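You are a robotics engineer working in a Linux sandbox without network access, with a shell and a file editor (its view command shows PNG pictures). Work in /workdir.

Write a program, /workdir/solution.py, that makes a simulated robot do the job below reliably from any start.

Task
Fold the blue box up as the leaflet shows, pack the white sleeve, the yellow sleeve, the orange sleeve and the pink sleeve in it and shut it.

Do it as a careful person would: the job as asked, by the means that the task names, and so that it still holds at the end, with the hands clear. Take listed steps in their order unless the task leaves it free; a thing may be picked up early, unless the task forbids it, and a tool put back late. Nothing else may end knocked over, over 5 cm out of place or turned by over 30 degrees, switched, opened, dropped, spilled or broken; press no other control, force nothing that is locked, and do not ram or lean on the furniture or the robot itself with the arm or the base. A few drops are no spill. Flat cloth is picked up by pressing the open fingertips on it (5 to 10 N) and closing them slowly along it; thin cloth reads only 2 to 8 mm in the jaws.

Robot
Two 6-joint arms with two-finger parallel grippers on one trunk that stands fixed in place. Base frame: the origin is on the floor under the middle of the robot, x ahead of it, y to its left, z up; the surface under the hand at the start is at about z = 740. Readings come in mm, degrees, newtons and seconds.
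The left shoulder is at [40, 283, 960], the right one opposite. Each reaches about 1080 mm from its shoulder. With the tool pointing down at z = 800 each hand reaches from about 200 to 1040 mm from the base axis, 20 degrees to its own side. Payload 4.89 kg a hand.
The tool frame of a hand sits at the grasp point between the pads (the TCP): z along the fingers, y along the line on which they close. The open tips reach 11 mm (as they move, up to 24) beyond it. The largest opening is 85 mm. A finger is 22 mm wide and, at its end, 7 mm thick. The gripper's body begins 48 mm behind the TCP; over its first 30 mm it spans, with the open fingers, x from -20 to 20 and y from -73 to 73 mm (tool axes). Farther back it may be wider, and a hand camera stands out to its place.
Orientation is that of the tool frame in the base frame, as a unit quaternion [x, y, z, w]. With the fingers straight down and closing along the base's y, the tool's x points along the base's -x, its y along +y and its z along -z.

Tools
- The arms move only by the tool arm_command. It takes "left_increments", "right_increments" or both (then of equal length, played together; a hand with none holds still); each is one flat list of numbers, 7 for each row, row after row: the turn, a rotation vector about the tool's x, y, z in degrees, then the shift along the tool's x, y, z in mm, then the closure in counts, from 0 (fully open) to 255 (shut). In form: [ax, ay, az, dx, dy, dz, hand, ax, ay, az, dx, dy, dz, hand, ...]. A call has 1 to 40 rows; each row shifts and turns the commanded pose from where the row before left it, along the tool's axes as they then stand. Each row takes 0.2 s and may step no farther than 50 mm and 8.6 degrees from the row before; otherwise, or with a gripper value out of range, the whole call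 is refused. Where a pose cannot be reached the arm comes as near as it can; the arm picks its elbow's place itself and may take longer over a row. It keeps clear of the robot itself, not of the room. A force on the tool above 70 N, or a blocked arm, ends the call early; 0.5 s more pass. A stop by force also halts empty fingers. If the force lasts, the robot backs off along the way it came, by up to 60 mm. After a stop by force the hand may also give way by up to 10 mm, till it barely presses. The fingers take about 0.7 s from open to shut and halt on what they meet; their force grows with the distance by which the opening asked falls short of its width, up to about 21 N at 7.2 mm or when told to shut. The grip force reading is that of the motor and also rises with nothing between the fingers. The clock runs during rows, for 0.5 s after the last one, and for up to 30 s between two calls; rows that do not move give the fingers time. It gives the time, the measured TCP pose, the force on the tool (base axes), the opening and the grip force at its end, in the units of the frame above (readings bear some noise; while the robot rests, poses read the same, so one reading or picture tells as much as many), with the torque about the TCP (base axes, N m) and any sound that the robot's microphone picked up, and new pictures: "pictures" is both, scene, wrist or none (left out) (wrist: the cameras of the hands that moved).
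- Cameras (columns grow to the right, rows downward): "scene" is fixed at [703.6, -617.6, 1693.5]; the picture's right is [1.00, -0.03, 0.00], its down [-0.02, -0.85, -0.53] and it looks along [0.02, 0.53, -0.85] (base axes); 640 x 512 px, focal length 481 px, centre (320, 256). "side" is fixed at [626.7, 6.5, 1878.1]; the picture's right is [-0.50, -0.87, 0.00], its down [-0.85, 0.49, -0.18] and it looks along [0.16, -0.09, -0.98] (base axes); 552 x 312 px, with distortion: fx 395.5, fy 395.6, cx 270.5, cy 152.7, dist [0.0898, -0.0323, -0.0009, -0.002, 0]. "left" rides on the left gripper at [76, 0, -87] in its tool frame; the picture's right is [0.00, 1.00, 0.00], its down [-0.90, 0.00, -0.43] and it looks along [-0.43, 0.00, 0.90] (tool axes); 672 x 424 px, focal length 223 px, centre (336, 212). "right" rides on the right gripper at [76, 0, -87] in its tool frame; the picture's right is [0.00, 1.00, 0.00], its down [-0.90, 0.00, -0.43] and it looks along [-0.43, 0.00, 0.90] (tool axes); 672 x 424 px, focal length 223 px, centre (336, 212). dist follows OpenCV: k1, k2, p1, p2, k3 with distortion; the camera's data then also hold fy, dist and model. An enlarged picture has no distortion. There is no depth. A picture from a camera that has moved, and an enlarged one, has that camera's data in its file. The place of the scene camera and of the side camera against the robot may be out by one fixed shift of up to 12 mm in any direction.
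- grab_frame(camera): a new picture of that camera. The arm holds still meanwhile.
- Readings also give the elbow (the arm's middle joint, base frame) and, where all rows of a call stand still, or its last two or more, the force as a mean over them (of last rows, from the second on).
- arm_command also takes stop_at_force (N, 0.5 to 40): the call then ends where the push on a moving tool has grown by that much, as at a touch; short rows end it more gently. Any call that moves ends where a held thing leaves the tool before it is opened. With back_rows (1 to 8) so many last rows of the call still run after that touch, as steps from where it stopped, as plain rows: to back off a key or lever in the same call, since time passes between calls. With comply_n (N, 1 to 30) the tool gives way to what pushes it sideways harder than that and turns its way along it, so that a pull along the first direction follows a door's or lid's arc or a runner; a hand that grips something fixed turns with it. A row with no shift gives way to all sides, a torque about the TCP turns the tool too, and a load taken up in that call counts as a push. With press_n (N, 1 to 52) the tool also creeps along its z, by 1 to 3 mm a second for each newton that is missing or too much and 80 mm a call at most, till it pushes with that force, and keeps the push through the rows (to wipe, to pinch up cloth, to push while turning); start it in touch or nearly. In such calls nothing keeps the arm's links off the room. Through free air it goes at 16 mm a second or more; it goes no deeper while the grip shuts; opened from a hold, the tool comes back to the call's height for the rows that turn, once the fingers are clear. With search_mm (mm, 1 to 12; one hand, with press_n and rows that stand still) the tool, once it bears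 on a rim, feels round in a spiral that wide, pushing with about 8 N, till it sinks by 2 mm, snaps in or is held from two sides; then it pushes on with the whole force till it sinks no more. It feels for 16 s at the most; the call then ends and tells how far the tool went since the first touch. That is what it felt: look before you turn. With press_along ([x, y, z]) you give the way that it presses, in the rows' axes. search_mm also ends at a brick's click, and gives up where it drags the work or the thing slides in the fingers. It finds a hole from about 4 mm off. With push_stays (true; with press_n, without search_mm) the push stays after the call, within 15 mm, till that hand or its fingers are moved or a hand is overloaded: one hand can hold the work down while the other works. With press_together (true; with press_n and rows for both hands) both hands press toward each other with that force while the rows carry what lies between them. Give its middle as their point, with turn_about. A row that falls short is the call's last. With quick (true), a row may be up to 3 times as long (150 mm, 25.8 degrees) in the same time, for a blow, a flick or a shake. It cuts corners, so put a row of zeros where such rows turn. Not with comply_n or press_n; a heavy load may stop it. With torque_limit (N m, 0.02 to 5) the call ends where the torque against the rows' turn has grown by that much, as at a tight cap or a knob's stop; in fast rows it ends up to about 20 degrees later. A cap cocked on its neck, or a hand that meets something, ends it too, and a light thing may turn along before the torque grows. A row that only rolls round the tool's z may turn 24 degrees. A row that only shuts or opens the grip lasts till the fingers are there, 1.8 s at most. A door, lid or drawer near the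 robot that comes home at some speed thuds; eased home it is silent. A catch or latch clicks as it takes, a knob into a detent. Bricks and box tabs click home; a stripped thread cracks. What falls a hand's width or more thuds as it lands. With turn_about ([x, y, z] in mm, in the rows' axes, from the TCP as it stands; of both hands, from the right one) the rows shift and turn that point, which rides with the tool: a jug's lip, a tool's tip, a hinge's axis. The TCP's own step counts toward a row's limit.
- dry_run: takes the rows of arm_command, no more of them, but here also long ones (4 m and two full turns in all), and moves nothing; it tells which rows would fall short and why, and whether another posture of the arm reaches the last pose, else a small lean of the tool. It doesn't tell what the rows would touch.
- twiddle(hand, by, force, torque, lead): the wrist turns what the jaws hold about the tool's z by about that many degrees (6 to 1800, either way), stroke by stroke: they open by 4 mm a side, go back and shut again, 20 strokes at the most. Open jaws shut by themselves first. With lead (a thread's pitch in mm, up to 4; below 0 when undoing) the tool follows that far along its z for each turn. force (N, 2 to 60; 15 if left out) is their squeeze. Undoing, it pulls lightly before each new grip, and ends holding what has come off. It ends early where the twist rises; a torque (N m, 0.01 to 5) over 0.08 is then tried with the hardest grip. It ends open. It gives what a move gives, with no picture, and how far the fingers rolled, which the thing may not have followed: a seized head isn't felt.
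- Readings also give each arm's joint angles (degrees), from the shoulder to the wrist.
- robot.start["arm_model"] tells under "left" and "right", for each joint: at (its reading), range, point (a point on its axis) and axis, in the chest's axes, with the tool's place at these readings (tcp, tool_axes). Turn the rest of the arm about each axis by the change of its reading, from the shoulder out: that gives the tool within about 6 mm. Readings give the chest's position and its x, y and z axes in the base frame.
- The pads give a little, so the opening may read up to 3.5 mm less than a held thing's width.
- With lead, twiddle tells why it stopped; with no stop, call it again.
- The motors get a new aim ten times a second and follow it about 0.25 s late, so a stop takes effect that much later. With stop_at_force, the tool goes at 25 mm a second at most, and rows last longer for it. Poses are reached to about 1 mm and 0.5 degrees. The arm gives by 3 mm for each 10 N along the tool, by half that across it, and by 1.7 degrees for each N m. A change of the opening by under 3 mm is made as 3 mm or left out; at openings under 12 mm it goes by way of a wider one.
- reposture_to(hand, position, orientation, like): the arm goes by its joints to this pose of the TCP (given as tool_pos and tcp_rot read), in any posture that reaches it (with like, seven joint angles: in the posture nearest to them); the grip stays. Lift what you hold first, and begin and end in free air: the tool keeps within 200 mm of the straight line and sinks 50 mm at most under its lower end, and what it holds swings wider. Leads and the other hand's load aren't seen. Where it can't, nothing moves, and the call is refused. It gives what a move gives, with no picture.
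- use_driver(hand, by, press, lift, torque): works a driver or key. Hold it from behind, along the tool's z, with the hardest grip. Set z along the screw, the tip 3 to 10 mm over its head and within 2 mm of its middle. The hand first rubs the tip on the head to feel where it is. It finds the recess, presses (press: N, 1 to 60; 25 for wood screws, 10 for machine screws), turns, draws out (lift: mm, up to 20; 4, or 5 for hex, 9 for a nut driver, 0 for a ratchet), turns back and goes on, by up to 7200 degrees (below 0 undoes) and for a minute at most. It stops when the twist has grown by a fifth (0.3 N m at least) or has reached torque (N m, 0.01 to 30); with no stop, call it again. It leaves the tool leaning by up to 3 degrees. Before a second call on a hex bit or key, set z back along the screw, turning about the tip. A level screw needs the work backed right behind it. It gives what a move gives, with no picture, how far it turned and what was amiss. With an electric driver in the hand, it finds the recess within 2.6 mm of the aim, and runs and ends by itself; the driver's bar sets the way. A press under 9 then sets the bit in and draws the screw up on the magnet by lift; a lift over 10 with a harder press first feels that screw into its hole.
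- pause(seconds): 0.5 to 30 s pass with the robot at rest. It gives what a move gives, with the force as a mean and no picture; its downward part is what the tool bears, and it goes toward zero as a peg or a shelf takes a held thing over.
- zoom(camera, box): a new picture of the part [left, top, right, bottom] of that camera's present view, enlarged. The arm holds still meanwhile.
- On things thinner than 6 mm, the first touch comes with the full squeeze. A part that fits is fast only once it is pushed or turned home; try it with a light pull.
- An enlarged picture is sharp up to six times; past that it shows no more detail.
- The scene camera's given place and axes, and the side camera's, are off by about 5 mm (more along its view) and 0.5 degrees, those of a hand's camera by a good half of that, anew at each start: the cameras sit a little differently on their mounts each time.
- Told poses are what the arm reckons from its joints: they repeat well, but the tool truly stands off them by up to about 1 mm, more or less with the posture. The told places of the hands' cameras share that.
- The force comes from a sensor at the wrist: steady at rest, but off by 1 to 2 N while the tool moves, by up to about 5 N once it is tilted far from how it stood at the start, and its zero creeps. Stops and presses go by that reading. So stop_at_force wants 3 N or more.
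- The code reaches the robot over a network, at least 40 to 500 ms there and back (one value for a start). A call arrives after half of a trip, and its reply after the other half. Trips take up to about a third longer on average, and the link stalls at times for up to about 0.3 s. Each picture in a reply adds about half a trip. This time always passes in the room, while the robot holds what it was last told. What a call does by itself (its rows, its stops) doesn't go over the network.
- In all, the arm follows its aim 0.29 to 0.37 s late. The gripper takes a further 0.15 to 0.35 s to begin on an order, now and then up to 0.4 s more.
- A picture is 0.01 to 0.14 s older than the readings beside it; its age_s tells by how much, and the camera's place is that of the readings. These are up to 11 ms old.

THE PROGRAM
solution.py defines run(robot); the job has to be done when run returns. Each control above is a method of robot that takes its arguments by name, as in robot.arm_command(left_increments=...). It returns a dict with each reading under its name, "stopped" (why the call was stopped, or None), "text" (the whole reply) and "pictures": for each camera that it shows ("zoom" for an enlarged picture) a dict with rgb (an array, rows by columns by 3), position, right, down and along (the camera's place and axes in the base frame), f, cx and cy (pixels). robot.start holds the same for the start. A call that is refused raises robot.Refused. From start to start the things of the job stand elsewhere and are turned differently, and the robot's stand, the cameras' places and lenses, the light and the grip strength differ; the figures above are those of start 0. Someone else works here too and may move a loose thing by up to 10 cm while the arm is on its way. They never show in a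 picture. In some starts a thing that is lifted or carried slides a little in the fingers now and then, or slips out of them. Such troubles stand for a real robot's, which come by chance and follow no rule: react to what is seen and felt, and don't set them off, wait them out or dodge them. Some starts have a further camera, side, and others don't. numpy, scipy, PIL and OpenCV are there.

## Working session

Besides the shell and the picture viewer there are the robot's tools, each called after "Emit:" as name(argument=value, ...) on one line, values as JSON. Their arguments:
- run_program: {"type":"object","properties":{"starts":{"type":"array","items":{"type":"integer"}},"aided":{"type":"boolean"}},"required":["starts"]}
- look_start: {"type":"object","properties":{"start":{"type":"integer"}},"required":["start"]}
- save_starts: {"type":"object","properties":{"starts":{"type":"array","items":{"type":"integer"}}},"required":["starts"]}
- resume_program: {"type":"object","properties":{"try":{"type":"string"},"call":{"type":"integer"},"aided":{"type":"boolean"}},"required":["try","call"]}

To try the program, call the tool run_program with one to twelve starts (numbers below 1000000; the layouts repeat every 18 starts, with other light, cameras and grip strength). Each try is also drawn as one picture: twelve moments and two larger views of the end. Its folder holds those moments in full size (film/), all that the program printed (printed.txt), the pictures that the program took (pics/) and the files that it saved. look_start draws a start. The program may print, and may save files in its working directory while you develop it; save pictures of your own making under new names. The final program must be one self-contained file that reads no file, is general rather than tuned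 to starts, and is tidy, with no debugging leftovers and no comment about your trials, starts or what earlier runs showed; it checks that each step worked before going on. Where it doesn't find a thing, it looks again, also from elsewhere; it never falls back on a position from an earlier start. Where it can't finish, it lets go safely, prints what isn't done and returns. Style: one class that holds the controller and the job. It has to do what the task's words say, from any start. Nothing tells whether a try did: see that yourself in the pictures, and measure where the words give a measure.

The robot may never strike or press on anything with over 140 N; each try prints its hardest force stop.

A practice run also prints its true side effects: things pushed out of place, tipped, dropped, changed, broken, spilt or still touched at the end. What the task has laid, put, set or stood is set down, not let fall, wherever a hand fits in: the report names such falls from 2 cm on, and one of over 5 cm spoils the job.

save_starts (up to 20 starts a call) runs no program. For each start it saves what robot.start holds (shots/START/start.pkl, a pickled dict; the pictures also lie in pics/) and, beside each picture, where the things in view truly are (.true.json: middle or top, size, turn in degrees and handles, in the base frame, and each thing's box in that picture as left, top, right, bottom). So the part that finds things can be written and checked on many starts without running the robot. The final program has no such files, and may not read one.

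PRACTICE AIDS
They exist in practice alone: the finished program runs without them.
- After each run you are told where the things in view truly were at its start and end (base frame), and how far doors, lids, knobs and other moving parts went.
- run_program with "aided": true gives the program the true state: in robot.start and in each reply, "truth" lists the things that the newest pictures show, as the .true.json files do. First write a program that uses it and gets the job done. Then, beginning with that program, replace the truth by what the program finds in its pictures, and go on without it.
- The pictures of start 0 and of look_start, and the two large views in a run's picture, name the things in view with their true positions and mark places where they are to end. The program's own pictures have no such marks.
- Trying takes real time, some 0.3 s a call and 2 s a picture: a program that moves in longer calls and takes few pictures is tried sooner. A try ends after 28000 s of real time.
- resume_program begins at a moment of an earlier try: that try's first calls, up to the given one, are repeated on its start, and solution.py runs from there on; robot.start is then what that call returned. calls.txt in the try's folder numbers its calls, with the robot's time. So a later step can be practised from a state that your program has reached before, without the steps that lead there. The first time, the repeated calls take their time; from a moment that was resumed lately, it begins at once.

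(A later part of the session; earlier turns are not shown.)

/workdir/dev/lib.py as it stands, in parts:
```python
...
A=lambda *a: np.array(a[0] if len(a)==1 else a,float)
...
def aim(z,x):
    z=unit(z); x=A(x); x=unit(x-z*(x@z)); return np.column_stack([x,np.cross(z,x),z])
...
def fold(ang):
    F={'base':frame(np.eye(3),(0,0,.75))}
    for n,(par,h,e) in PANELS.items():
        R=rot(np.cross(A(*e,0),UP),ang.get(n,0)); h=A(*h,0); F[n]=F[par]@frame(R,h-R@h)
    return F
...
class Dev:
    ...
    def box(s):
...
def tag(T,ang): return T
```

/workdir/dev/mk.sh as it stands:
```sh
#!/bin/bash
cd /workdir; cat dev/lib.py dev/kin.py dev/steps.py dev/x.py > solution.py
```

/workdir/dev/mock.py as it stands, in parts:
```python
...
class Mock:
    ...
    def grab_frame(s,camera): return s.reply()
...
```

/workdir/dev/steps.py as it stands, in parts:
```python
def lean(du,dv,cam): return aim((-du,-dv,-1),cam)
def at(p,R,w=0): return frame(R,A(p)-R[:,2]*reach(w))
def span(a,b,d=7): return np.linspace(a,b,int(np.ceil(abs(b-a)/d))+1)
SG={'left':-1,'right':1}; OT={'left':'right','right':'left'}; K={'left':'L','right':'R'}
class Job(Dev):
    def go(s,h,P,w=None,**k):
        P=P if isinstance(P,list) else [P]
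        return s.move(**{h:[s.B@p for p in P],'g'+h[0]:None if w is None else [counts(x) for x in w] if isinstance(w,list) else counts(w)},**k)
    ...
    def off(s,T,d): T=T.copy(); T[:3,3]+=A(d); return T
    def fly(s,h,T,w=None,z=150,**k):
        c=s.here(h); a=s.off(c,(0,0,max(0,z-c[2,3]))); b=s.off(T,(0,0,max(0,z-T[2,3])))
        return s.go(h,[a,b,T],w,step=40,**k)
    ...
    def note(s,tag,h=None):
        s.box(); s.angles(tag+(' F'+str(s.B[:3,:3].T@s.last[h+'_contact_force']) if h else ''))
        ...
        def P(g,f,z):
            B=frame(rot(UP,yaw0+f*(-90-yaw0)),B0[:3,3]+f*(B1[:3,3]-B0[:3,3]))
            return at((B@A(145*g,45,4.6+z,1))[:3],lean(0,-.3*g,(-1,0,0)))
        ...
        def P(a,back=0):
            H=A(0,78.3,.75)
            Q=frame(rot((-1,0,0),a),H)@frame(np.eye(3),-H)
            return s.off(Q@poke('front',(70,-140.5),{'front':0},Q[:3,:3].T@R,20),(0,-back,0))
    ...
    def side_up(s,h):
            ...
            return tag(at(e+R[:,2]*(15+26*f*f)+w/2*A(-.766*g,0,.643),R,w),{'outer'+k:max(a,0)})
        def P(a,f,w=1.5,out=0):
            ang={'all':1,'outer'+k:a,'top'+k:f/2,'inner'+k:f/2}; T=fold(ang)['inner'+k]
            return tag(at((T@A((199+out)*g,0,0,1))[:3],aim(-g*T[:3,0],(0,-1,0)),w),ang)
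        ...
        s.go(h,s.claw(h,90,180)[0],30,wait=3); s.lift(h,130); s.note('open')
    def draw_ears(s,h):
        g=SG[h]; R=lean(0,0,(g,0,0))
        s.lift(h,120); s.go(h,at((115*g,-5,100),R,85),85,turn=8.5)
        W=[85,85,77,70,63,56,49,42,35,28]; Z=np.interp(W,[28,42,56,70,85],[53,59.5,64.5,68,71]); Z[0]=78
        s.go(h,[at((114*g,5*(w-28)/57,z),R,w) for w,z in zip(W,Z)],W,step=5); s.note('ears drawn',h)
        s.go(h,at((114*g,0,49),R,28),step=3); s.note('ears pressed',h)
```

Emit:
resume_program(try="020_start9", call=69, aided=true)

```text
start 9: the program ran to its end; ended at 228 s after 15 calls; force stops 0; side effects: dozen box right front ear is still touched; dozen box flap is still touched; dozen box right back ear is still touched; picture: runs/021_start9/film.png
truly, at the start (base frame, mm): blue box middle [679.0, 78.0, 741.0], turned -73.0 degrees; white sleeve middle [864.0, 447.0, 762.0], turned -123.0 degrees; blue box inside top [683.0, 79.0, 742.0], turned -73.0 degrees; yellow sleeve middle [688.0, 434.0, 762.0], turned -12.0 degrees; orange sleeve middle [734.0, -260.0, 762.0], turned -132.0 degrees; pink sleeve middle [576.0, -350.0, 762.0], turned -8.0 degrees; blue box right front ear middle [618.0, -93.0, 741.0], turned to -0.0 degrees (shut 90.0, open 0.0); blue box front wall middle [574.0, 47.0, 741.0], turned to 0.0 degrees (shut 90.0, open 0.0); blue box left inner wall middle [619.0, 280.0, 741.0], turned to 0.0 degrees (shut 90.0, open 0.0); blue box right wall top middle [730.0, -92.0, 741.0], turned to 0.0 degrees (shut 90.0, open 0.0); blue box right outer wall middle [720.0, -60.0, 741.0], turned to 0.0 degrees (shut 90.0, open 0.0); blue box right inner wall middle [739.0, -124.0, 741.0], turned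 to 0.0 degrees (shut 90.0, open 0.0); blue box left wall top middle [628.0, 249.0, 741.0], turned to 0.0 degrees (shut 90.0, open 0.0); blue box left front ear middle [533.0, 188.0, 741.0], turned to -0.0 degrees (shut 90.0, open 0.0); blue box left outer wall middle [638.0, 217.0, 741.0], turned to 0.0 degrees (shut 90.0, open 0.0); blue box left back ear middle [740.0, 250.0, 741.0], turned to 0.0 degrees (shut 90.0, open 0.0)
truly, at the end (base frame, mm): blue box middle [521.0, 96.0, 741.0], turned -89.0 degrees; white sleeve middle [864.0, 447.0, 762.0], turned -123.0 degrees; blue box inside top [525.0, 96.0, 742.0], turned -89.0 degrees; yellow sleeve middle [688.0, 434.0, 762.0], turned -12.0 degrees; orange sleeve middle [734.0, -260.0, 762.0], turned -132.0 degrees; pink sleeve middle [576.0, -350.0, 762.0], turned -8.0 degrees; blue box right back ear middle [565.0, -22.0, 770.0], turned to 77.1 degrees (shut 90.0, open 0.0); blue box right front ear middle [479.0, -24.0, 770.0], turned to 76.0 degrees (shut 90.0, open 0.0); blue box left inner wall middle [519.0, 222.0, 808.0], turned to 77.1 degrees (shut 90.0, open 0.0); blue box right outer wall middle [522.0, -49.0, 741.0], turned to 0.1 degrees (shut 90.0, open 0.0); blue box left lid wing middle [587.0, 226.0, 884.0], turned to -1.3 degrees (shut 90.0, open 0.0); blue box right wall top middle [523.0, -82.0, 741.0], turned to 0.5 degrees (shut 90.0, open 0.0); blue box left wall top middle [519.0, 249.0, 792.0], turned to 24.7 degrees (shut 90.0, open 0.0); blue box right lid wing middle [590.0, -32.0, 884.0], turned to -1.4 degrees (shut 90.0, open 0.0); blue box left outer wall middle [519.0, 229.0, 765.0], turned to 50.9 degrees (shut 90.0, open 0.0); blue box left front ear middle [477.0, 207.0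, 770.0], turned to 89.1 degrees (shut 90.0, open 0.0)
truly, parts that move: blue box right front ear turns from 90 (shut) to 0 (open) degrees: -0 at the start, -0 to 84.7 on the way, 76 at the end; blue box front wall turns from 90 (shut) to 0 (open) degrees: 0 at the start, 0 to 76.5 on the way, 76.5 at the end; blue box left inner wall turns from 90 (shut) to 0 (open) degrees: 0 at the start, 0 to 136 on the way, 77.1 at the end; blue box right wall top turns from 90 (shut) to 0 (open) degrees: 0 at the start, 0 to 0.5 on the way, 0.5 at the end; blue box right outer wall turns from 90 (shut) to 0 (open) degrees: 0 at the start, 0 to 0.6 on the way, 0.1 at the end; blue box right inner wall turns from 90 (shut) to 0 (open) degrees: 0 at the start, 0 to 0 on the way, 0 at the end; blue box left wall top turns from 90 (shut) to 0 (open) degrees: 0 at the start, 0 to 52.2 on the way, 24.7 at the end; blue box left front ear turns from 90 (shut) to 0 (open) degrees: -0 at the start, -0 to 104 on the way, 89.1 at the end
ears drawn F[ 0.6  5.1 19.4] | [521.0, 88.0, 741.0] -89.0 0 bearL=90 fearL=90 innerL=76 outerL=90 topL=14 bearR=85 fearR=84 wingR=-1 outerR=0 | t 209.7 n 3
ears pressed F[0.2 3.2 8.3] | [521.0, 88.0, 741.0] -89.0 0 bearL=90 fearL=90 innerL=76 wingL=-3 outerL=90 topL=14 bearR=85 fearR=84 outerR=0 | t 212.0 n 4
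claw F[-0.7  2.5  0.4] | [521.0, 88.0, 741.0] -89.0 0 bearL=90 fearL=90 innerL=76 wingL=-3 outerL=90 topL=14 bearR=85 fearR=84 outerR=0 | t 212.0 n 4
roll 88 104 F[-0.6  2.1  1.4] | [521.0, 88.0, 741.0] -89.0 0 bearL=90 fearL=90 innerL=90 outerL=90 topL=14 bearR=85 fearR=84 wingR=-1 outerR=0 | t 213.4 n 5
roll 88 115 F[-0.3  1.9  1.2] | [521.0, 88.0, 741.0] -89.0 0 bearL=90 fearL=90 innerL=101 outerL=90 topL=15 bearR=85 fearR=84 wingR=-1 outerR=0 | t 214.8 n 6
roll 88 130 F[0.5 1.1 1.5] | [521.0, 88.0, 741.0] -89.0 0 bearL=90 fearL=90 innerL=115 outerL=90 topL=14 bearR=85 fearR=84 wingR=-1 outerR=0 | t 216.2 n 7
roll 89 150 F[0.8 0.2 1.5] | [521.0, 88.0, 741.0] -89.0 0 bearL=90 fearL=90 innerL=134 outerL=89 topL=14 bearR=85 fearR=84 wingR=-1 outerR=0 | t 217.6 n 8
   ! 219.6 stopped in row 3 (left hand): the held thing left the tool; the commanded pose is now the measured one
roll 90 168 F[ 0.1  0.2 -0.9] | [521.0, 90.0, 742.0] -89.0 1 bearL=90 fearL=90 innerL=136 outerL=90 topL=27 bearR=84 fearR=82 wingR=-1 outerR=1 | t 220.6 n 10
shut F[-2.2 -0.2 -0.6] | [521.0, 88.0, 741.0] -89.0 0 bearL=90 fearL=90 innerL=127 outerL=90 topL=52 bearR=85 fearR=83 wingR=-1 outerR=1 | t 222.6 n 11
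5.9
open | [521.0, 96.0, 741.0] -89.0 0 fearL=89 innerL=77 wingL=-1 outerL=51 topL=25 bearR=77 fearR=76 wingR=-1 outerR=0 | t 227.2 n 13
```

```bash
cd /workdir && python3 - <<'E'
s=open('dev/steps.py').read()
a=s.index("        def P(a,f,w=1.5,out=0)"); b=s.index("    def draw_ears")
s=s[:a]+'''        def P(a,f,w=1.5,out=0,side=0):
            ang={'all':1,'outer'+k:a,'top'+k:f}; T=fold(ang)['top'+k]
            return tag(at((T@A((176+out)*g,0,side,1))[:3],aim(-g*T[:3,0],(0,-1,0)),w),ang)
        s.fly(h,s.off(L(-3),(20*g,0,0)),w,z=60)
        s.go(h,[L(a) for a in span(-3,50,5)]+[P(a,0,w,24,w/2-2) for a in span(50,90)[1:]]+[P(90,0,w,0,w/2-6)]); s.note('side 90',h)
        s.go(h,P(90,0),0,wait=4); s.note('pinched',h)
        s.go(h,[P(a,0) for a in span(90,99)],wait=3); s.note('outer',h)
        s.go(h,[P(99-88*f,102*f) for f in np.linspace(0,1,13)],wait=4); s.note('creased',h); print(s.last[h+'_grip_width'])
        s.go(h,[P(11+31*f,102-52*f) for f in np.linspace(0,1,6)]); s.note('back',h)
        s.go(h,P(42,50,w),w,wait=2); s.go(h,P(42,50,w,80)); s.note('side')
    def claw(s,h,a,f,v=0,out=115.5):
        g=SG[h]; k=K[h]
        ang={'all':1,'outer'+k:a,'top'+k:min(f,90),'inner'+k:max(0,f-90)}; T=fold(ang)['inner'+k]
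        c=(T@A(220*g,0,-4.5,1))[[0,2]]*A(g,1)
        t=np.radians(np.interp(f,[80,100,140,180],[40,27,10,0]))
        w=np.clip((out+max(0,88-a)*.9-c[0])/np.cos(t)-3.5,0,56)
        m=c+(w/2+3.5)*A(np.cos(t),-np.sin(t))
        return tag(at((m[0]*g,v,m[1]),lean(np.tan(t)*g,0,(0,-1,0)),w),ang),w
    def stroke(s,h,X,d=7,**k):
        L=[s.claw(h,a+(b-a)*t,f+(e-f)*t) for (a,f),(b,e) in zip(X,X[1:]) for t in np.linspace(0,1,int(max(abs(b-a),abs(e-f))/d)+2)[1:]]
        B=s.B.copy(); r=s.go(h,[x[0] for x in L],[x[1] for x in L],**k); s.note(f'roll {X[-1]}',h); s.B=B; return r
    def roll(s,h,draw=True):
        s.fly(h,*s.claw(h,30,40),z=140)
        s.stroke(h,[(30,40),(55,60),(74,68),(86,70)])
        r=s.stroke(h,[(86,70),(86,108)],2,stop_at_force=6); print(r['stopped'])
        if draw: s.draw_ears(OT[h])
        s.stroke(h,[(87,95),(88,130)]); s.stroke(h,[(88,130),(89,150)]); s.stroke(h,[(89,150),(90,168)])
        s.go(h,s.claw(h,90,180)[0],0,wait=5); s.note('shut',h); print(s.last[h+'_grip_width'])
        s.r.grab_frame(camera=h); s.n+=1
        s.go(h,s.claw(h,90,180)[0],20,wait=3); s.note('open'); print(s.last[h+'_grip_width'])
'''+s[b:]
s=s.replace("s.go(h,at((114*g,0,49),R,28),step=3); s.note('ears pressed',h)","s.go(h,at((114*g,0,49),R,28),step=3); s.note('ears pressed',h); s.B=B").replace("g=SG[h]; R=lean(0,0,(g,0,0))","g=SG[h]; R=lean(0,0,(g,0,0)); B=s.B.copy()").replace("s.note('ears drawn',h)","s.note('ears drawn',h); s.B=B")
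open('dev/steps.py','w').write(s)
E
cat > dev/x.py <<'E'
def run(robot):
    s=Job(robot); s.box(); s.side_up('left'); s.roll('left')
E
dev/mk.sh
```

```text
(no output)
```

Emit:
resume_program(try="015_start9", call=54, aided=true)

```text
start 9: the program ran to its end; ended at 212 s after 21 calls; force stops 0; side effects: dozen box right front ear is still touched; dozen box right back ear is still touched; dozen box left inner is still touched; dozen box right dust is still touched; picture: runs/022_start9/film.png
truly, at the start (base frame, mm): blue box middle [679.0, 78.0, 741.0], turned -73.0 degrees; white sleeve middle [864.0, 447.0, 762.0], turned -123.0 degrees; blue box inside top [683.0, 79.0, 742.0], turned -73.0 degrees; yellow sleeve middle [688.0, 434.0, 762.0], turned -12.0 degrees; orange sleeve middle [734.0, -260.0, 762.0], turned -132.0 degrees; pink sleeve middle [576.0, -350.0, 762.0], turned -8.0 degrees; blue box right front ear middle [618.0, -93.0, 741.0], turned to -0.0 degrees (shut 90.0, open 0.0); blue box front wall middle [574.0, 47.0, 741.0], turned to 0.0 degrees (shut 90.0, open 0.0); blue box left inner wall middle [619.0, 280.0, 741.0], turned to 0.0 degrees (shut 90.0, open 0.0); blue box right wall top middle [730.0, -92.0, 741.0], turned to 0.0 degrees (shut 90.0, open 0.0); blue box right outer wall middle [720.0, -60.0, 741.0], turned to 0.0 degrees (shut 90.0, open 0.0); blue box right inner wall middle [739.0, -124.0, 741.0], turned to 0.0 degrees (shut 90.0, open 0.0); blue box left wall top middle [628.0, 249.0, 741.0], turned to 0.0 degrees (shut 90.0, open 0.0); blue box left front ear middle [533.0, 188.0, 741.0], turned to -0.0 degrees (shut 90.0, open 0.0); blue box left outer wall middle [638.0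, 217.0, 741.0], turned to 0.0 degrees (shut 90.0, open 0.0); blue box left back ear middle [740.0, 250.0, 741.0], turned to 0.0 degrees (shut 90.0, open 0.0)
truly, at the end (base frame, mm): blue box middle [523.0, 97.0, 741.0], turned -88.0 degrees; white sleeve middle [864.0, 447.0, 762.0], turned -123.0 degrees; blue box inside top [527.0, 97.0, 742.0], turned -88.0 degrees; yellow sleeve middle [688.0, 434.0, 762.0], turned -12.0 degrees; orange sleeve middle [734.0, -260.0, 762.0], turned -132.0 degrees; pink sleeve middle [576.0, -350.0, 762.0], turned -8.0 degrees; blue box left inner wall middle [519.0, 198.0, 773.0], turned to 64.3 degrees (shut 90.0, open 0.0); blue box left outer wall middle [519.0, 211.0, 772.0], turned to 89.4 degrees (shut 90.0, open 0.0); blue box left wall top middle [519.0, 209.0, 803.0], turned to 100.0 degrees (shut 90.0, open 0.0); blue box left front ear middle [476.0, 206.0, 770.0], turned to 89.7 degrees (shut 90.0, open 0.0); blue box left back ear middle [561.0, 210.0, 770.0], turned to 89.7 degrees (shut 90.0, open 0.0); blue box right back ear middle [571.0, -21.0, 770.0], turned to 75.9 degrees (shut 90.0, open 0.0); blue box right front ear middle [485.0, -24.0, 770.0], turned to 76.3 degrees (shut 90.0, open 0.0); blue box right outer wall middle [529.0, -47.0, 741.0], turned to 0.0 degrees (shut 90.0, open 0.0); blue box right wall top middle [531.0, -80.0, 741.0], turned to 0.5 degrees (shut 90.0, open 0.0); blue box right lid wing middle [595.0, -29.0, 884.0], turned to -0.4 degrees (shut 90.0, open 0.0)
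truly, parts that move: blue box right front ear turns from 90 (shut) to 0 (open) degrees: -0 at the start, -0 to 84.8 on the way, 76.3 at the end; blue box front wall turns from 90 (shut) to 0 (open) degrees: 0 at the start, 0 to 85.3 on the way, 85.3 at the end; blue box left inner wall turns from 90 (shut) to 0 (open) degrees: 0 at the start, -0.8 to 64.3 on the way, 64.3 at the end; blue box right wall top turns from 90 (shut) to 0 (open) degrees: 0 at the start, 0 to 0.6 on the way, 0.5 at the end; blue box right outer wall turns from 90 (shut) to 0 (open) degrees: 0 at the start, 0 to 0 on the way, 0 at the end; blue box right inner wall turns from 90 (shut) to 0 (open) degrees: 0 at the start, 0 to 0 on the way, 0 at the end; blue box left wall top turns from 90 (shut) to 0 (open) degrees: 0 at the start, -0.5 to 102.9 on the way, 100 at the end; blue box left front ear turns from 90 (shut) to 0 (open) degrees: -0 at the start, -0 to 119.9 on the way, 89.7 at the end
side 90 F[-0.8  0.  -0.2] | [523.0, 88.0, 741.0] -88.0 0 back=68 front=74 bearL=88 fearL=88 innerL=3 outerL=86 topL=4 bearR=84 fearR=85 outerR=0 | t 168.2 n 2
pinched F[-0.5  2.2 -0.9] | [523.0, 88.0, 741.0] -88.0 0 back=68 front=74 bearL=90 fearL=90 outerL=90 bearR=84 fearR=85 outerR=0 | t 170.0 n 3
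outer F[-2.1 -1.2  0.7] | [523.0, 88.0, 741.0] -88.0 0 back=68 front=74 bearL=113 fearL=120 outerL=99 bearR=84 fearR=85 outerR=0 | t 172.0 n 4
creased F[-3.  -1.1  3.2] | [523.0, 88.0, 741.0] -88.0 0 back=67 front=73 bearL=84 fearL=85 innerL=9 outerL=11 topL=93 bearR=84 fearR=85 outerR=0 | t 176.2 n 5
2.5
back F[-2.   0.4  0.2] | [523.0, 88.0, 741.0] -88.0 0 back=67 front=73 bearL=84 fearL=85 outerL=42 topL=51 bearR=84 fearR=85 outerR=0 | t 178.2 n 6
side | [523.0, 88.0, 741.0] -88.0 0 back=67 front=73 bearL=84 fearL=85 topL=49 bearR=84 fearR=85 outerR=0 | t 181.0 n 8
roll (86, 70) F[-0.7  4.2  2.7] | [523.0, 88.0, 741.0] -88.0 0 back=69 front=74 bearL=107 fearL=103 innerL=2 outerL=90 topL=57 bearR=84 fearR=85 outerR=0 | t 186.6 n 10
roll (86, 108) F[-0.2  2.7  1.4] | [523.0, 88.0, 741.0] -88.0 0 back=85 front=85 bearL=106 fearL=104 innerL=11 outerL=90 topL=83 bearR=84 fearR=85 outerR=0 | t 191.5 n 11
stopped in row 20 (left hand): the force on the tool changed by as much as was asked; the commanded pose now lies on the row's line, as far along as the tool got
ears drawn F[-0.3  0.3  3.8] | [523.0, 88.0, 741.0] -88.0 0 bearL=90 fearL=90 innerL=9 outerL=90 topL=86 bearR=84 fearR=85 outerR=0 | t 200.9 n 14
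ears pressed F[-0.3  0.2  4.1] | [523.0, 88.0, 741.0] -88.0 0 bearL=90 fearL=90 innerL=9 outerL=90 topL=86 bearR=85 fearR=85 outerR=0 | t 202.1 n 15
roll (88, 130) F[0.4 1.  1.5] | [523.0, 88.0, 741.0] -88.0 0 bearL=90 fearL=90 innerL=24 outerL=90 topL=102 bearR=84 fearR=85 outerR=0 | t 204.1 n 16
roll (89, 150) F[0.8 0.3 1.1] | [523.0, 88.0, 741.0] -87.0 0 bearL=90 fearL=90 innerL=45 outerL=90 topL=103 bearR=84 fearR=84 outerR=0 | t 206.2 n 17
roll (90, 168) F[ 3.1 -0.5  4.9] | [524.0, 89.0, 741.0] -88.0 0 bearL=90 fearL=90 innerL=59 outerL=90 topL=103 bearR=83 fearR=84 outerR=0 | t 208.3 n 18
shut F[ 3.3 -0.   7.3] | [523.0, 93.0, 741.0] -88.0 0 bearL=90 fearL=90 innerL=62 outerL=90 topL=101 bearR=80 fearR=80 outerR=0 | t 210.3 n 19
17.1
open | [523.0, 97.0, 741.0] -88.0 0 bearL=90 fearL=90 innerL=64 outerL=89 topL=100 bearR=76 fearR=76 outerR=0 | t 212.1 n 21
20.5
```

```bash
cd /workdir; head -9 runs/022_start9/printed.txt
```

```text
side 90 F[-0.8  0.  -0.2] | [523.0, 88.0, 741.0] -88.0 0 back=68 front=74 bearL=88 fearL=88 innerL=3 outerL=86 topL=4 bearR=84 fearR=85 outerR=0 | t 168.2 n 2
pinched F[-0.5  2.2 -0.9] | [523.0, 88.0, 741.0] -88.0 0 back=68 front=74 bearL=90 fearL=90 outerL=90 bearR=84 fearR=85 outerR=0 | t 170.0 n 3
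outer F[-2.1 -1.2  0.7] | [523.0, 88.0, 741.0] -88.0 0 back=68 front=74 bearL=113 fearL=120 outerL=99 bearR=84 fearR=85 outerR=0 | t 172.0 n 4
creased F[-3.  -1.1  3.2] | [523.0, 88.0, 741.0] -88.0 0 back=67 front=73 bearL=84 fearL=85 innerL=9 outerL=11 topL=93 bearR=84 fearR=85 outerR=0 | t 176.2 n 5
2.5
back F[-2.   0.4  0.2] | [523.0, 88.0, 741.0] -88.0 0 back=67 front=73 bearL=84 fearL=85 outerL=42 topL=51 bearR=84 fearR=85 outerR=0 | t 178.2 n 6
side | [523.0, 88.0, 741.0] -88.0 0 back=67 front=73 bearL=84 fearL=85 topL=49 bearR=84 fearR=85 outerR=0 | t 181.0 n 8
roll (86, 70) F[-0.7  4.2  2.7] | [523.0, 88.0, 741.0] -88.0 0 back=69 front=74 bearL=107 fearL=103 innerL=2 outerL=90 topL=57 bearR=84 fearR=85 outerR=0 | t 186.6 n 10
roll (86, 108) F[-0.2  2.7  1.4] | [523.0, 88.0, 741.0] -88.0 0 back=85 front=85 bearL=106 fearL=104 innerL=11 outerL=90 topL=83 bearR=84 fearR=85 outerR=0 | t 191.5 n 11
```

```bash
cd /workdir && ls && cat dev/lib.py && cat dev/mk.sh
```

```text
dev
pics
runs
shots
solution.py
start0
import numpy as np, json, pickle, re
from scipy.spatial.transform import Rotation as Rot
np.set_printoptions(precision=1,suppress=True,linewidth=200)
A=lambda *a: np.array(a[0] if len(a)==1 else a,float)
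def unit(v): v=A(v); return v/np.linalg.norm(v)
def frame(R,p):
    T=np.eye(4); T[:3,:3]=R; T[:3,3]=p; return T
def rot(axis,deg): return Rot.from_rotvec(unit(axis)*np.radians(deg)).as_matrix()
def aim(z,x):
    z=unit(z); x=A(x); x=unit(x-z*(x@z)); return np.column_stack([x,np.cross(z,x),z])
def reach(w): return np.sqrt(57.5**2-(w/2-5.7)**2)-33
def counts(w): return float(np.clip(round((85.2-w)/85.2*255),0,255))
def tip(p,z=(0,0,-1),x=(-1,0,0),w=0,off=(0,0)):
    R=aim(z,x); return frame(R,A(p)-R@A(off[0],off[1],reach(w)))
UP=A(0,0,1)
PANELS={'front':('base',(0,-78.3),(0,-1)),'back':('base',(0,78.3),(0,1)),'lid':('back',(0,140.5),(0,1)),'flap':('lid',(0,294.9),(0,1))}
SHORT={'front wall':'front','back wall':'back','lid':'lid','tuck flap':'flap'}
PIV={'front':(0,-78.3),'back':(0,78.3),'outerL':(-113.2,0),'outerR':(113.2,0)}
for k,g,n in(('L',-1,'left'),('R',1,'right')):
    PANELS.update({'fear'+k:('front',(111*g,-110),(g,0)),'bear'+k:('back',(111*g,110),(g,0)),'outer'+k:('base',(113.2*g,0),(g,0)),'top'+k:('outer'+k,(175.2*g,0),(g,0)),'inner'+k:('top'+k,(180.1*g,0),(g,0)),'wing'+k:('lid',(105*g,217),(g,0))})
    SHORT.update({n+' front ear':'fear'+k,n+' back ear':'bear'+k,n+' outer wall':'outer'+k,n+' wall top':'top'+k,n+' inner wall':'inner'+k,n+' lid wing':'wing'+k})
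def fold(ang):
    F={'base':frame(np.eye(3),(0,0,.75))}
    for n,(par,h,e) in PANELS.items():
        R=rot(np.cross(A(*e,0),UP),ang.get(n,0)); h=A(*h,0); F[n]=F[par]@frame(R,h-R@h)
    return F
def poke(panel,spot,ang,R,depth=0,gap=0):
    T=fold(ang)[panel]; p=T[:3,:3]@A(*spot,0)+T[:3,3]; n=-T[:3,2]; b=-R[:,2]
    if depth:
        g=b-n*max(0,b@n); p=p-depth*unit(g)
    p=p+n*(.75+gap+11*abs(R[:,0]@n)+7*abs(R[:,1]@n))
    return frame(R,p+b*reach(0))
class Dev:
    def __init__(s,robot):
        s.r=robot; s.n=0; s.carry=False; s.ang={}; s.grip={}; s.cmd={}; s.truth={}; s.take(robot.start)
        for h in('left','right'):
            s.cmd[h]=s.pose[h].copy(); w=s.last[h+'_grip_width']; s.grip[h]=0. if w>84 else (255. if w<3 else counts(w))
        s.B=np.eye(4)
        m=robot.start.get('arm_model') or pickle.load(open('/workdir/shots/12/start.pkl','rb'))['arm_model']
        s.arm={h:Arm(m[h],A(0,0,960)) for h in m}
    def take(s,r):
        s.last=r; s.pose={h:frame(Rot.from_quat(r[h+'_tcp_rot']).as_matrix(),r[h+'_tool_pos']) for h in('left','right')}
        if r.get('truth'): s.truth={t['name']:t for t in r['truth']}
        for l in r['text'].split('\n'):
            if not re.match(r'(left_|right_|chest|time_s|(left|right) joints allow|stopped in row \d+ .* as much as was asked)',l): print('   !',r['time_s'],l[:300])
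        return r
    def gap(s,tag=''):
        c=[s.arm[h].capsules(A(s.last[h+'_joint angles'])[[0,1,3,4,5,6]],s.last[h+'_grip_width']) for h in('left','right')]
        print(tag,'gap',gap(*c),'off',[round(float(np.linalg.norm(s.pose[h][:3,3]-s.cmd[h][:3,3])),1) for h in s.cmd])
    def box(s):
        b=s.truth['blue box']; X=[(0,0)]; Y=[b['centre'][:2]]
        for n,t in s.truth.items():
            if 'now' in t: s.ang[SHORT[n[9:]]]=t['now']
        F=fold(s.ang)
        for n,t in s.truth.items():
            if 'now' in t and SHORT[n[9:]] in PIV:
                k=SHORT[n[9:]]; X.append(PIV[k]); Y.append(t['pivot'][:2])
        X=A(X); Y=A(Y); a=np.radians(b['yaw'])
        if len(X)>2:
            x=X-X.mean(0); y=Y-Y.mean(0); a2=np.arctan2((x[:,0]*y[:,1]-x[:,1]*y[:,0]).sum(),(x*y).sum())
            a+=np.clip((a2-a+np.pi)%(2*np.pi)-np.pi,-.0087,.0087)
        R=rot((0,0,1),np.degrees(a)); s.B=frame(R,[*(Y-X@R[:2,:2].T).mean(0),740]); return s.B
    def angles(s,tag=''):
        b=s.truth.get('blue box',{})
        print(tag,'|',b.get('centre'),b.get('yaw'),b.get('tilt'),' '.join(f'{SHORT[n[9:]]}={t["now"]:.0f}' for n,t in sorted(s.truth.items()) if 'now' in t and (abs(t['now'])>1 or 'outer' in n)),'| t',s.last['time_s'],'n',s.n)
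    def look(s,tag='',cam='side'):
        r=s.r.grab_frame(camera=cam); s.n+=1
        if r.get('truth'): s.truth={t['name']:t for t in r['truth']}
        s.angles(tag)
    def say(s,tag,hands=('left','right')):
        Bi=np.linalg.inv(s.B); r=s.last
        print(tag,'t',r['time_s'],*[f"{h[0]} tip {(Bi@s.pose[h]@A(0,0,reach(r[h+'_grip_width']),1))[:3]} F {Bi[:3,:3]@r[h+'_contact_force']} w {r[h+'_grip_width']}" for h in hands],r['stopped'] or '')
    def move(s,left=None,right=None,step=30,turn=7,gl=None,gr=None,wait=0,**kw):
        P={h:(list(p) if isinstance(p,list) else [p]) for h,p in(('left',left),('right',right)) if p is not None}
        G={}
        for h,g in(('left',gl),('right',gr)):
            if isinstance(g,list): G[h]=g
            elif g is not None:
                s.grip[h]=float(g); P.setdefault(h,[s.cmd[h]])
        n=max(map(len,P.values())); rows={h:[] for h in P}; cur={h:s.cmd[h] for h in P}; grips={h:[] for h in P}
        for i in range(n):
            tg={h:P[h][min(i,len(P[h])-1)] for h in P}
            rv={h:Rot.from_matrix(cur[h][:3,:3].T@tg[h][:3,:3]).as_rotvec() for h in P}
            k=int(max(1,*[np.ceil(max(np.linalg.norm(tg[h][:3,3]-cur[h][:3,3])/step,np.degrees(np.linalg.norm(rv[h]))/turn)-1e-6) for h in P]))
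            for h in P:
                if h in G: s.grip[h]=float(G[h][min(i,len(G[h])-1)])
                for j in range(1,k+1):
                    rows[h].append(frame(cur[h][:3,:3]@Rot.from_rotvec(rv[h]*j/k).as_matrix(),cur[h][:3,3]+(tg[h][:3,3]-cur[h][:3,3])*j/k)); grips[h].append(s.grip[h])
            cur=tg
        for h in P: rows[h]+=[rows[h][-1]]*wait; grips[h]+=[grips[h][-1]]*wait
        N=len(rows[h])
        for a in range(0,N,40):
            args={}
            for h in P:
                L=[]; c=s.cmd[h]
                for T,g in zip(rows[h][a:a+40],grips[h][a:a+40]):
                    D=np.linalg.inv(c)@T; c=T
                    L+=[*np.degrees(Rot.from_matrix(D[:3,:3]).as_rotvec()),*D[:3,3],g]
                args[h+'_increments']=[float(v) for v in L]; s.cmd[h]=c
            k2=dict(kw)
            if a+40<N: k2.pop('pictures',None)
            r=s.take(s.r.arm_command(**args,**k2)); s.n+=1
            if r['stopped'] or 'press_n' in kw or 'out of reach' in r['text']:
                for h in P: s.cmd[h]=s.pose[h].copy()
            if r['stopped'] and 'left the tool' in r['stopped'] and not s.carry:
                i=a+int(re.search(r'row (\d+)',r['text']).group(1))-1
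                return s.move(**{h:rows[h][i:] for h in P},**{'g'+h[0]:grips[h][i:] for h in P},step=step+.01,turn=turn+.01,**kw)
            if r['stopped']:
                if 'passed its limit' in r['stopped']: raise RuntimeError('force stop')
                break
        return r
    def t(s,*a,**k): return s.B@tip(*a,**k)
    def shift(s,h,d):
        T=s.cmd[h].copy(); T[:3,3]+=s.B[:3,:3]@A(d); return T
def tag(T,ang): return T
#!/bin/bash
cd /workdir; cat dev/lib.py dev/kin.py dev/steps.py dev/x.py > solution.py
```

```bash
cd /workdir && cat dev/steps.py && cat dev/x.py
```

```text
def lean(du,dv,cam): return aim((-du,-dv,-1),cam)
def at(p,R,w=0): return frame(R,A(p)-R[:,2]*reach(w))
def span(a,b,d=7): return np.linspace(a,b,int(np.ceil(abs(b-a)/d))+1)
SG={'left':-1,'right':1}; OT={'left':'right','right':'left'}; K={'left':'L','right':'R'}
class Job(Dev):
    def go(s,h,P,w=None,**k):
        P=P if isinstance(P,list) else [P]
        return s.move(**{h:[s.B@p for p in P],'g'+h[0]:None if w is None else [counts(x) for x in w] if isinstance(w,list) else counts(w)},**k)
    def here(s,h): return np.linalg.inv(s.B)@s.cmd[h]
    def off(s,T,d): T=T.copy(); T[:3,3]+=A(d); return T
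    def fly(s,h,T,w=None,z=150,**k):
        c=s.here(h); a=s.off(c,(0,0,max(0,z-c[2,3]))); b=s.off(T,(0,0,max(0,z-T[2,3])))
        return s.go(h,[a,b,T],w,step=40,**k)
    def away(s,h,z=200):
        g=SG[h]; s.fly(h,at((330*g,-60,z),lean(.3*g,0,(0,-1,0))),z=z)
    def hold(s,h,p,R,w,z=150,push=7):
        T=at((*p,1.5+11*abs(R[2,0])+7*abs(R[2,1])),R,w)
        s.fly(h,s.off(T,(0,0,6)),w,z=z); s.go(h,s.off(T,(0,0,-push)),step=4)
    def note(s,tag,h=None):
        s.box(); s.angles(tag+(' F'+str(s.B[:3,:3].T@s.last[h+'_contact_force']) if h else ''))
    def both(s,f,w=None,**k):
        P={h:f(SG[h]) for h in SG}; P={h:[s.B@p for p in (v if isinstance(v,list) else [v])] for h,v in P.items()}
        g=None if w is None else counts(w)
        return s.move(**P,gl=g,gr=g,**k)
    def drag(s,x,y,push=10):
        s.box(); B0=s.B.copy(); B1=frame(rot(UP,-90),(x,y,740)); yaw0=np.degrees(np.arctan2(B0[1,0],B0[0,0]))
        def P(g,f,z):
            B=frame(rot(UP,yaw0+f*(-90-yaw0)),B0[:3,3]+f*(B1[:3,3]-B0[:3,3]))
            return at((B@A(145*g,45,4.6+z,1))[:3],lean(0,-.3*g,(-1,0,0)))
        s.B=np.eye(4)
        if s.cmd['left'][2,3]>800 or s.cmd['right'][2,3]>800: s.both(lambda g:P(g,0,100),0,step=40)
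        s.both(lambda g:P(g,0,6),0); s.both(lambda g:P(g,0,-push),step=4)
        s.both(lambda g:[P(g,f,-push) for f in np.linspace(0,1,7)[1:]],step=12); s.note('dragged','left')
        s.B=np.eye(4); s.both(lambda g:P(g,1,12),step=10)
    def crease_back(s):
        s.box(); s.hold('left',(-60,115),lean(-.6,0,(-1,0,0)),0)
        R=lean(.0,-.47,(0,-1,0))
        def P(a,back=0):
            H=A(0,78.3,.75)
            Q=frame(rot((-1,0,0),a),H)@frame(np.eye(3),-H)
            return s.off(Q@poke('front',(70,-140.5),{'front':0},Q[:3,:3].T@R,20),(0,-back,0))
        s.fly('right',s.off(P(0),(0,-25,-6)),0)
        s.go('right',[s.off(P(0),(0,0,-6))]+[P(a) for a in span(0,55,3)]); s.note('base up','right')
        s.go('right',[P(a,max(0,36-a)*1.3) for a in span(55,14,3)]); s.note('base down','right')
        s.go('right',s.off(s.here('right'),(0,-20,0)))
        s.go('left',s.off(s.here('left'),(0,0,15)),step=3); s.note('released')
    def middle(s,h,v=5,z=110,du=45,dv=0):
        g=SG[h]; s.hold(h,(du*g,v),lean(0,dv,(0,-1,0)),50,z=z,push=10)
    def lift(s,h,z=110):
        c=s.here(h); s.go(h,[s.off(c,(0,0,14)),s.off(c,(0,0,z-c[2,3]))])
    def back_wall(s):
        s.middle('left',-25,dv=-.2); s.note('base held')
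        P=lambda a:poke('lid',(157,215),{'back':a},lean(min(1.2,.55+a*.012),.25,(-1,0,0)),20+max(0,a-90)*.6)
        s.fly('right',s.off(P(10),(25,0,0)),z=120)
        s.go('right',[P(a) for a in span(10,106,6)]); s.note('back 108','right')
        s.go('right',[P(a) for a in span(106,32,12)]); s.note('back')
        s.hold('left',(-212,20),lean(-.5,0,(-1,0,0)),85,z=60,push=10); s.note('side held')
        s.go('right',[P(a) for a in span(32,156,6)],wait=10); s.note('back 146','right')
        s.go('right',[P(a) for a in span(156,64,10)]+[s.off(P(64),(60,0,0))]); s.note('back')
    def front_wall(s):
        s.lift('left',60); s.go('left',at((-200,-10,70),lean(0,0,(0,-1,0)),50),50); s.middle('left',z=60); s.note('base held')
        R=lean(.3,-.47,(0,-1,0)); P=lambda a:poke('front',(85,-140.5),{'front':a},R,20-max(0,a-60)*.07)
        s.go('right',s.off(s.here('right'),(0,-250,0)))
        s.fly('right',s.off(P(0),(0,-30,-6)),z=90)
        s.go('right',[s.off(P(0),(0,0,-6))]+[P(a) for a in span(0,148)],wait=10); s.note('front 150','right')
        s.go('right',[P(a) for a in span(148,65,12)]); s.note('front')
    def ears(s,h,top=162):
        g=SG[h]; k=K[h]; w={'front':82,'back':76}
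        R=lean(.3*g,-.1,(0,-1,0)); P=lambda a:poke('fear'+k,(165*g,-108),{**w,'fear'+k:a},R)
        s.fly(h,P(-14),0,z=105)
        s.go(h,[P(a) for a in span(-14,top,10)],wait=5); s.note('front ear',h)
        s.go(h,[P(a) for a in span(top,70,15)]); s.note('front ear')
        def P(a):
            f=np.clip((a-30)/100,0,1)
            return poke('bear'+k,(168*g,108),{**w,'bear'+k:a},lean((.9-.6*f)*g,.2-.45*f,(0,-1,0)))
        s.go(h,[s.off(P(-14),(60*g,-110,0)),s.off(P(-14),(45*g,0,0)),P(-14)]); s.note('behind')
        s.go(h,[P(a) for a in span(-14,top,10)],wait=5); s.note('back ear',h)
        s.go(h,[P(a) for a in span(top,70,15)]); s.note('back ear')
    def swap(s,h):
        o=OT[h]; s.lift(o,160); s.go(o,at((260*SG[o],-20,140),lean(.2*SG[o],0,(0,-1,0))),0); s.middle(h,z=160); s.note('held')
    def side_up(s,h):
        g=SG[h]; k=K[h]; w=36
        def L(a):
            f=max(a,0)/50; R=lean(.84*g,0,(0,-1,0)); p=np.radians(a)
            e=A((113.2+127.3*np.cos(p))*g,-64*(1-np.clip(2*f-.8,0,1)),127.3*np.sin(p))
            return tag(at(e+R[:,2]*(15+26*f*f)+w/2*A(-.766*g,0,.643),R,w),{'outer'+k:max(a,0)})
        def P(a,f,w=1.5,out=0,side=0):
            ang={'all':1,'outer'+k:a,'top'+k:f}; T=fold(ang)['top'+k]
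            return tag(at((T@A((176+out)*g,0,side,1))[:3],aim(-g*T[:3,0],(0,-1,0)),w),ang)
        s.fly(h,s.off(L(-3),(20*g,0,0)),w,z=60)
        s.go(h,[L(a) for a in span(-3,50,5)]+[P(a,0,w,24,w/2-2) for a in span(50,90)[1:]]+[P(90,0,w,0,w/2-6)]); s.note('side 90',h)
        s.go(h,P(90,0),0,wait=4); s.note('pinched',h)
        s.go(h,[P(a,0) for a in span(90,99)],wait=3); s.note('outer',h)
        s.go(h,[P(99-88*f,102*f) for f in np.linspace(0,1,13)],wait=4); s.note('creased',h); print(s.last[h+'_grip_width'])
        s.go(h,[P(11+31*f,102-52*f) for f in np.linspace(0,1,6)]); s.note('back',h)
        s.go(h,P(42,50,w),w,wait=2); s.go(h,P(42,50,w,80)); s.note('side')
    def claw(s,h,a,f,v=0,out=115.5):
        g=SG[h]; k=K[h]
        ang={'all':1,'outer'+k:a,'top'+k:min(f,90),'inner'+k:max(0,f-90)}; T=fold(ang)['inner'+k]
        c=(T@A(220*g,0,-4.5,1))[[0,2]]*A(g,1)
        t=np.radians(np.interp(f,[80,100,140,180],[40,27,10,0]))
        w=np.clip((out+max(0,88-a)*.9-c[0])/np.cos(t)-3.5,0,56)
        m=c+(w/2+3.5)*A(np.cos(t),-np.sin(t))
        return tag(at((m[0]*g,v,m[1]),lean(np.tan(t)*g,0,(0,-1,0)),w),ang),w
    def stroke(s,h,X,d=7,**k):
        L=[s.claw(h,a+(b-a)*t,f+(e-f)*t) for (a,f),(b,e) in zip(X,X[1:]) for t in np.linspace(0,1,int(max(abs(b-a),abs(e-f))/d)+2)[1:]]
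        B=s.B.copy(); r=s.go(h,[x[0] for x in L],[x[1] for x in L],**k); s.note(f'roll {X[-1]}',h); s.B=B; return r
    def roll(s,h,draw=True):
        s.fly(h,*s.claw(h,30,40),z=140)
        s.stroke(h,[(30,40),(55,60),(74,68),(86,70)])
        r=s.stroke(h,[(86,70),(86,108)],2,stop_at_force=6); print(r['stopped'])
        if draw: s.draw_ears(OT[h])
        s.stroke(h,[(87,95),(88,130)]); s.stroke(h,[(88,130),(89,150)]); s.stroke(h,[(89,150),(90,168)])
        s.go(h,s.claw(h,90,180)[0],0,wait=5); s.note('shut',h); print(s.last[h+'_grip_width'])
        s.r.grab_frame(camera=h); s.n+=1
        s.go(h,s.claw(h,90,180)[0],20,wait=3); s.note('open'); print(s.last[h+'_grip_width'])
    def draw_ears(s,h):
        g=SG[h]; R=lean(0,0,(g,0,0)); B=s.B.copy()
        s.lift(h,120); s.go(h,at((115*g,-5,100),R,85),85,turn=8.5)
        W=[85,85,77,70,63,56,49,42,35,28]; Z=np.interp(W,[28,42,56,70,85],[53,59.5,64.5,68,71]); Z[0]=78
        s.go(h,[at((114*g,5*(w-28)/57,z),R,w) for w,z in zip(W,Z)],W,step=5); s.note('ears drawn',h); s.B=B
        s.go(h,at((114*g,0,49),R,28),step=3); s.note('ears pressed',h); s.B=B
def run(robot):
    s=Job(robot); s.box(); s.side_up('left'); s.roll('left')
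```

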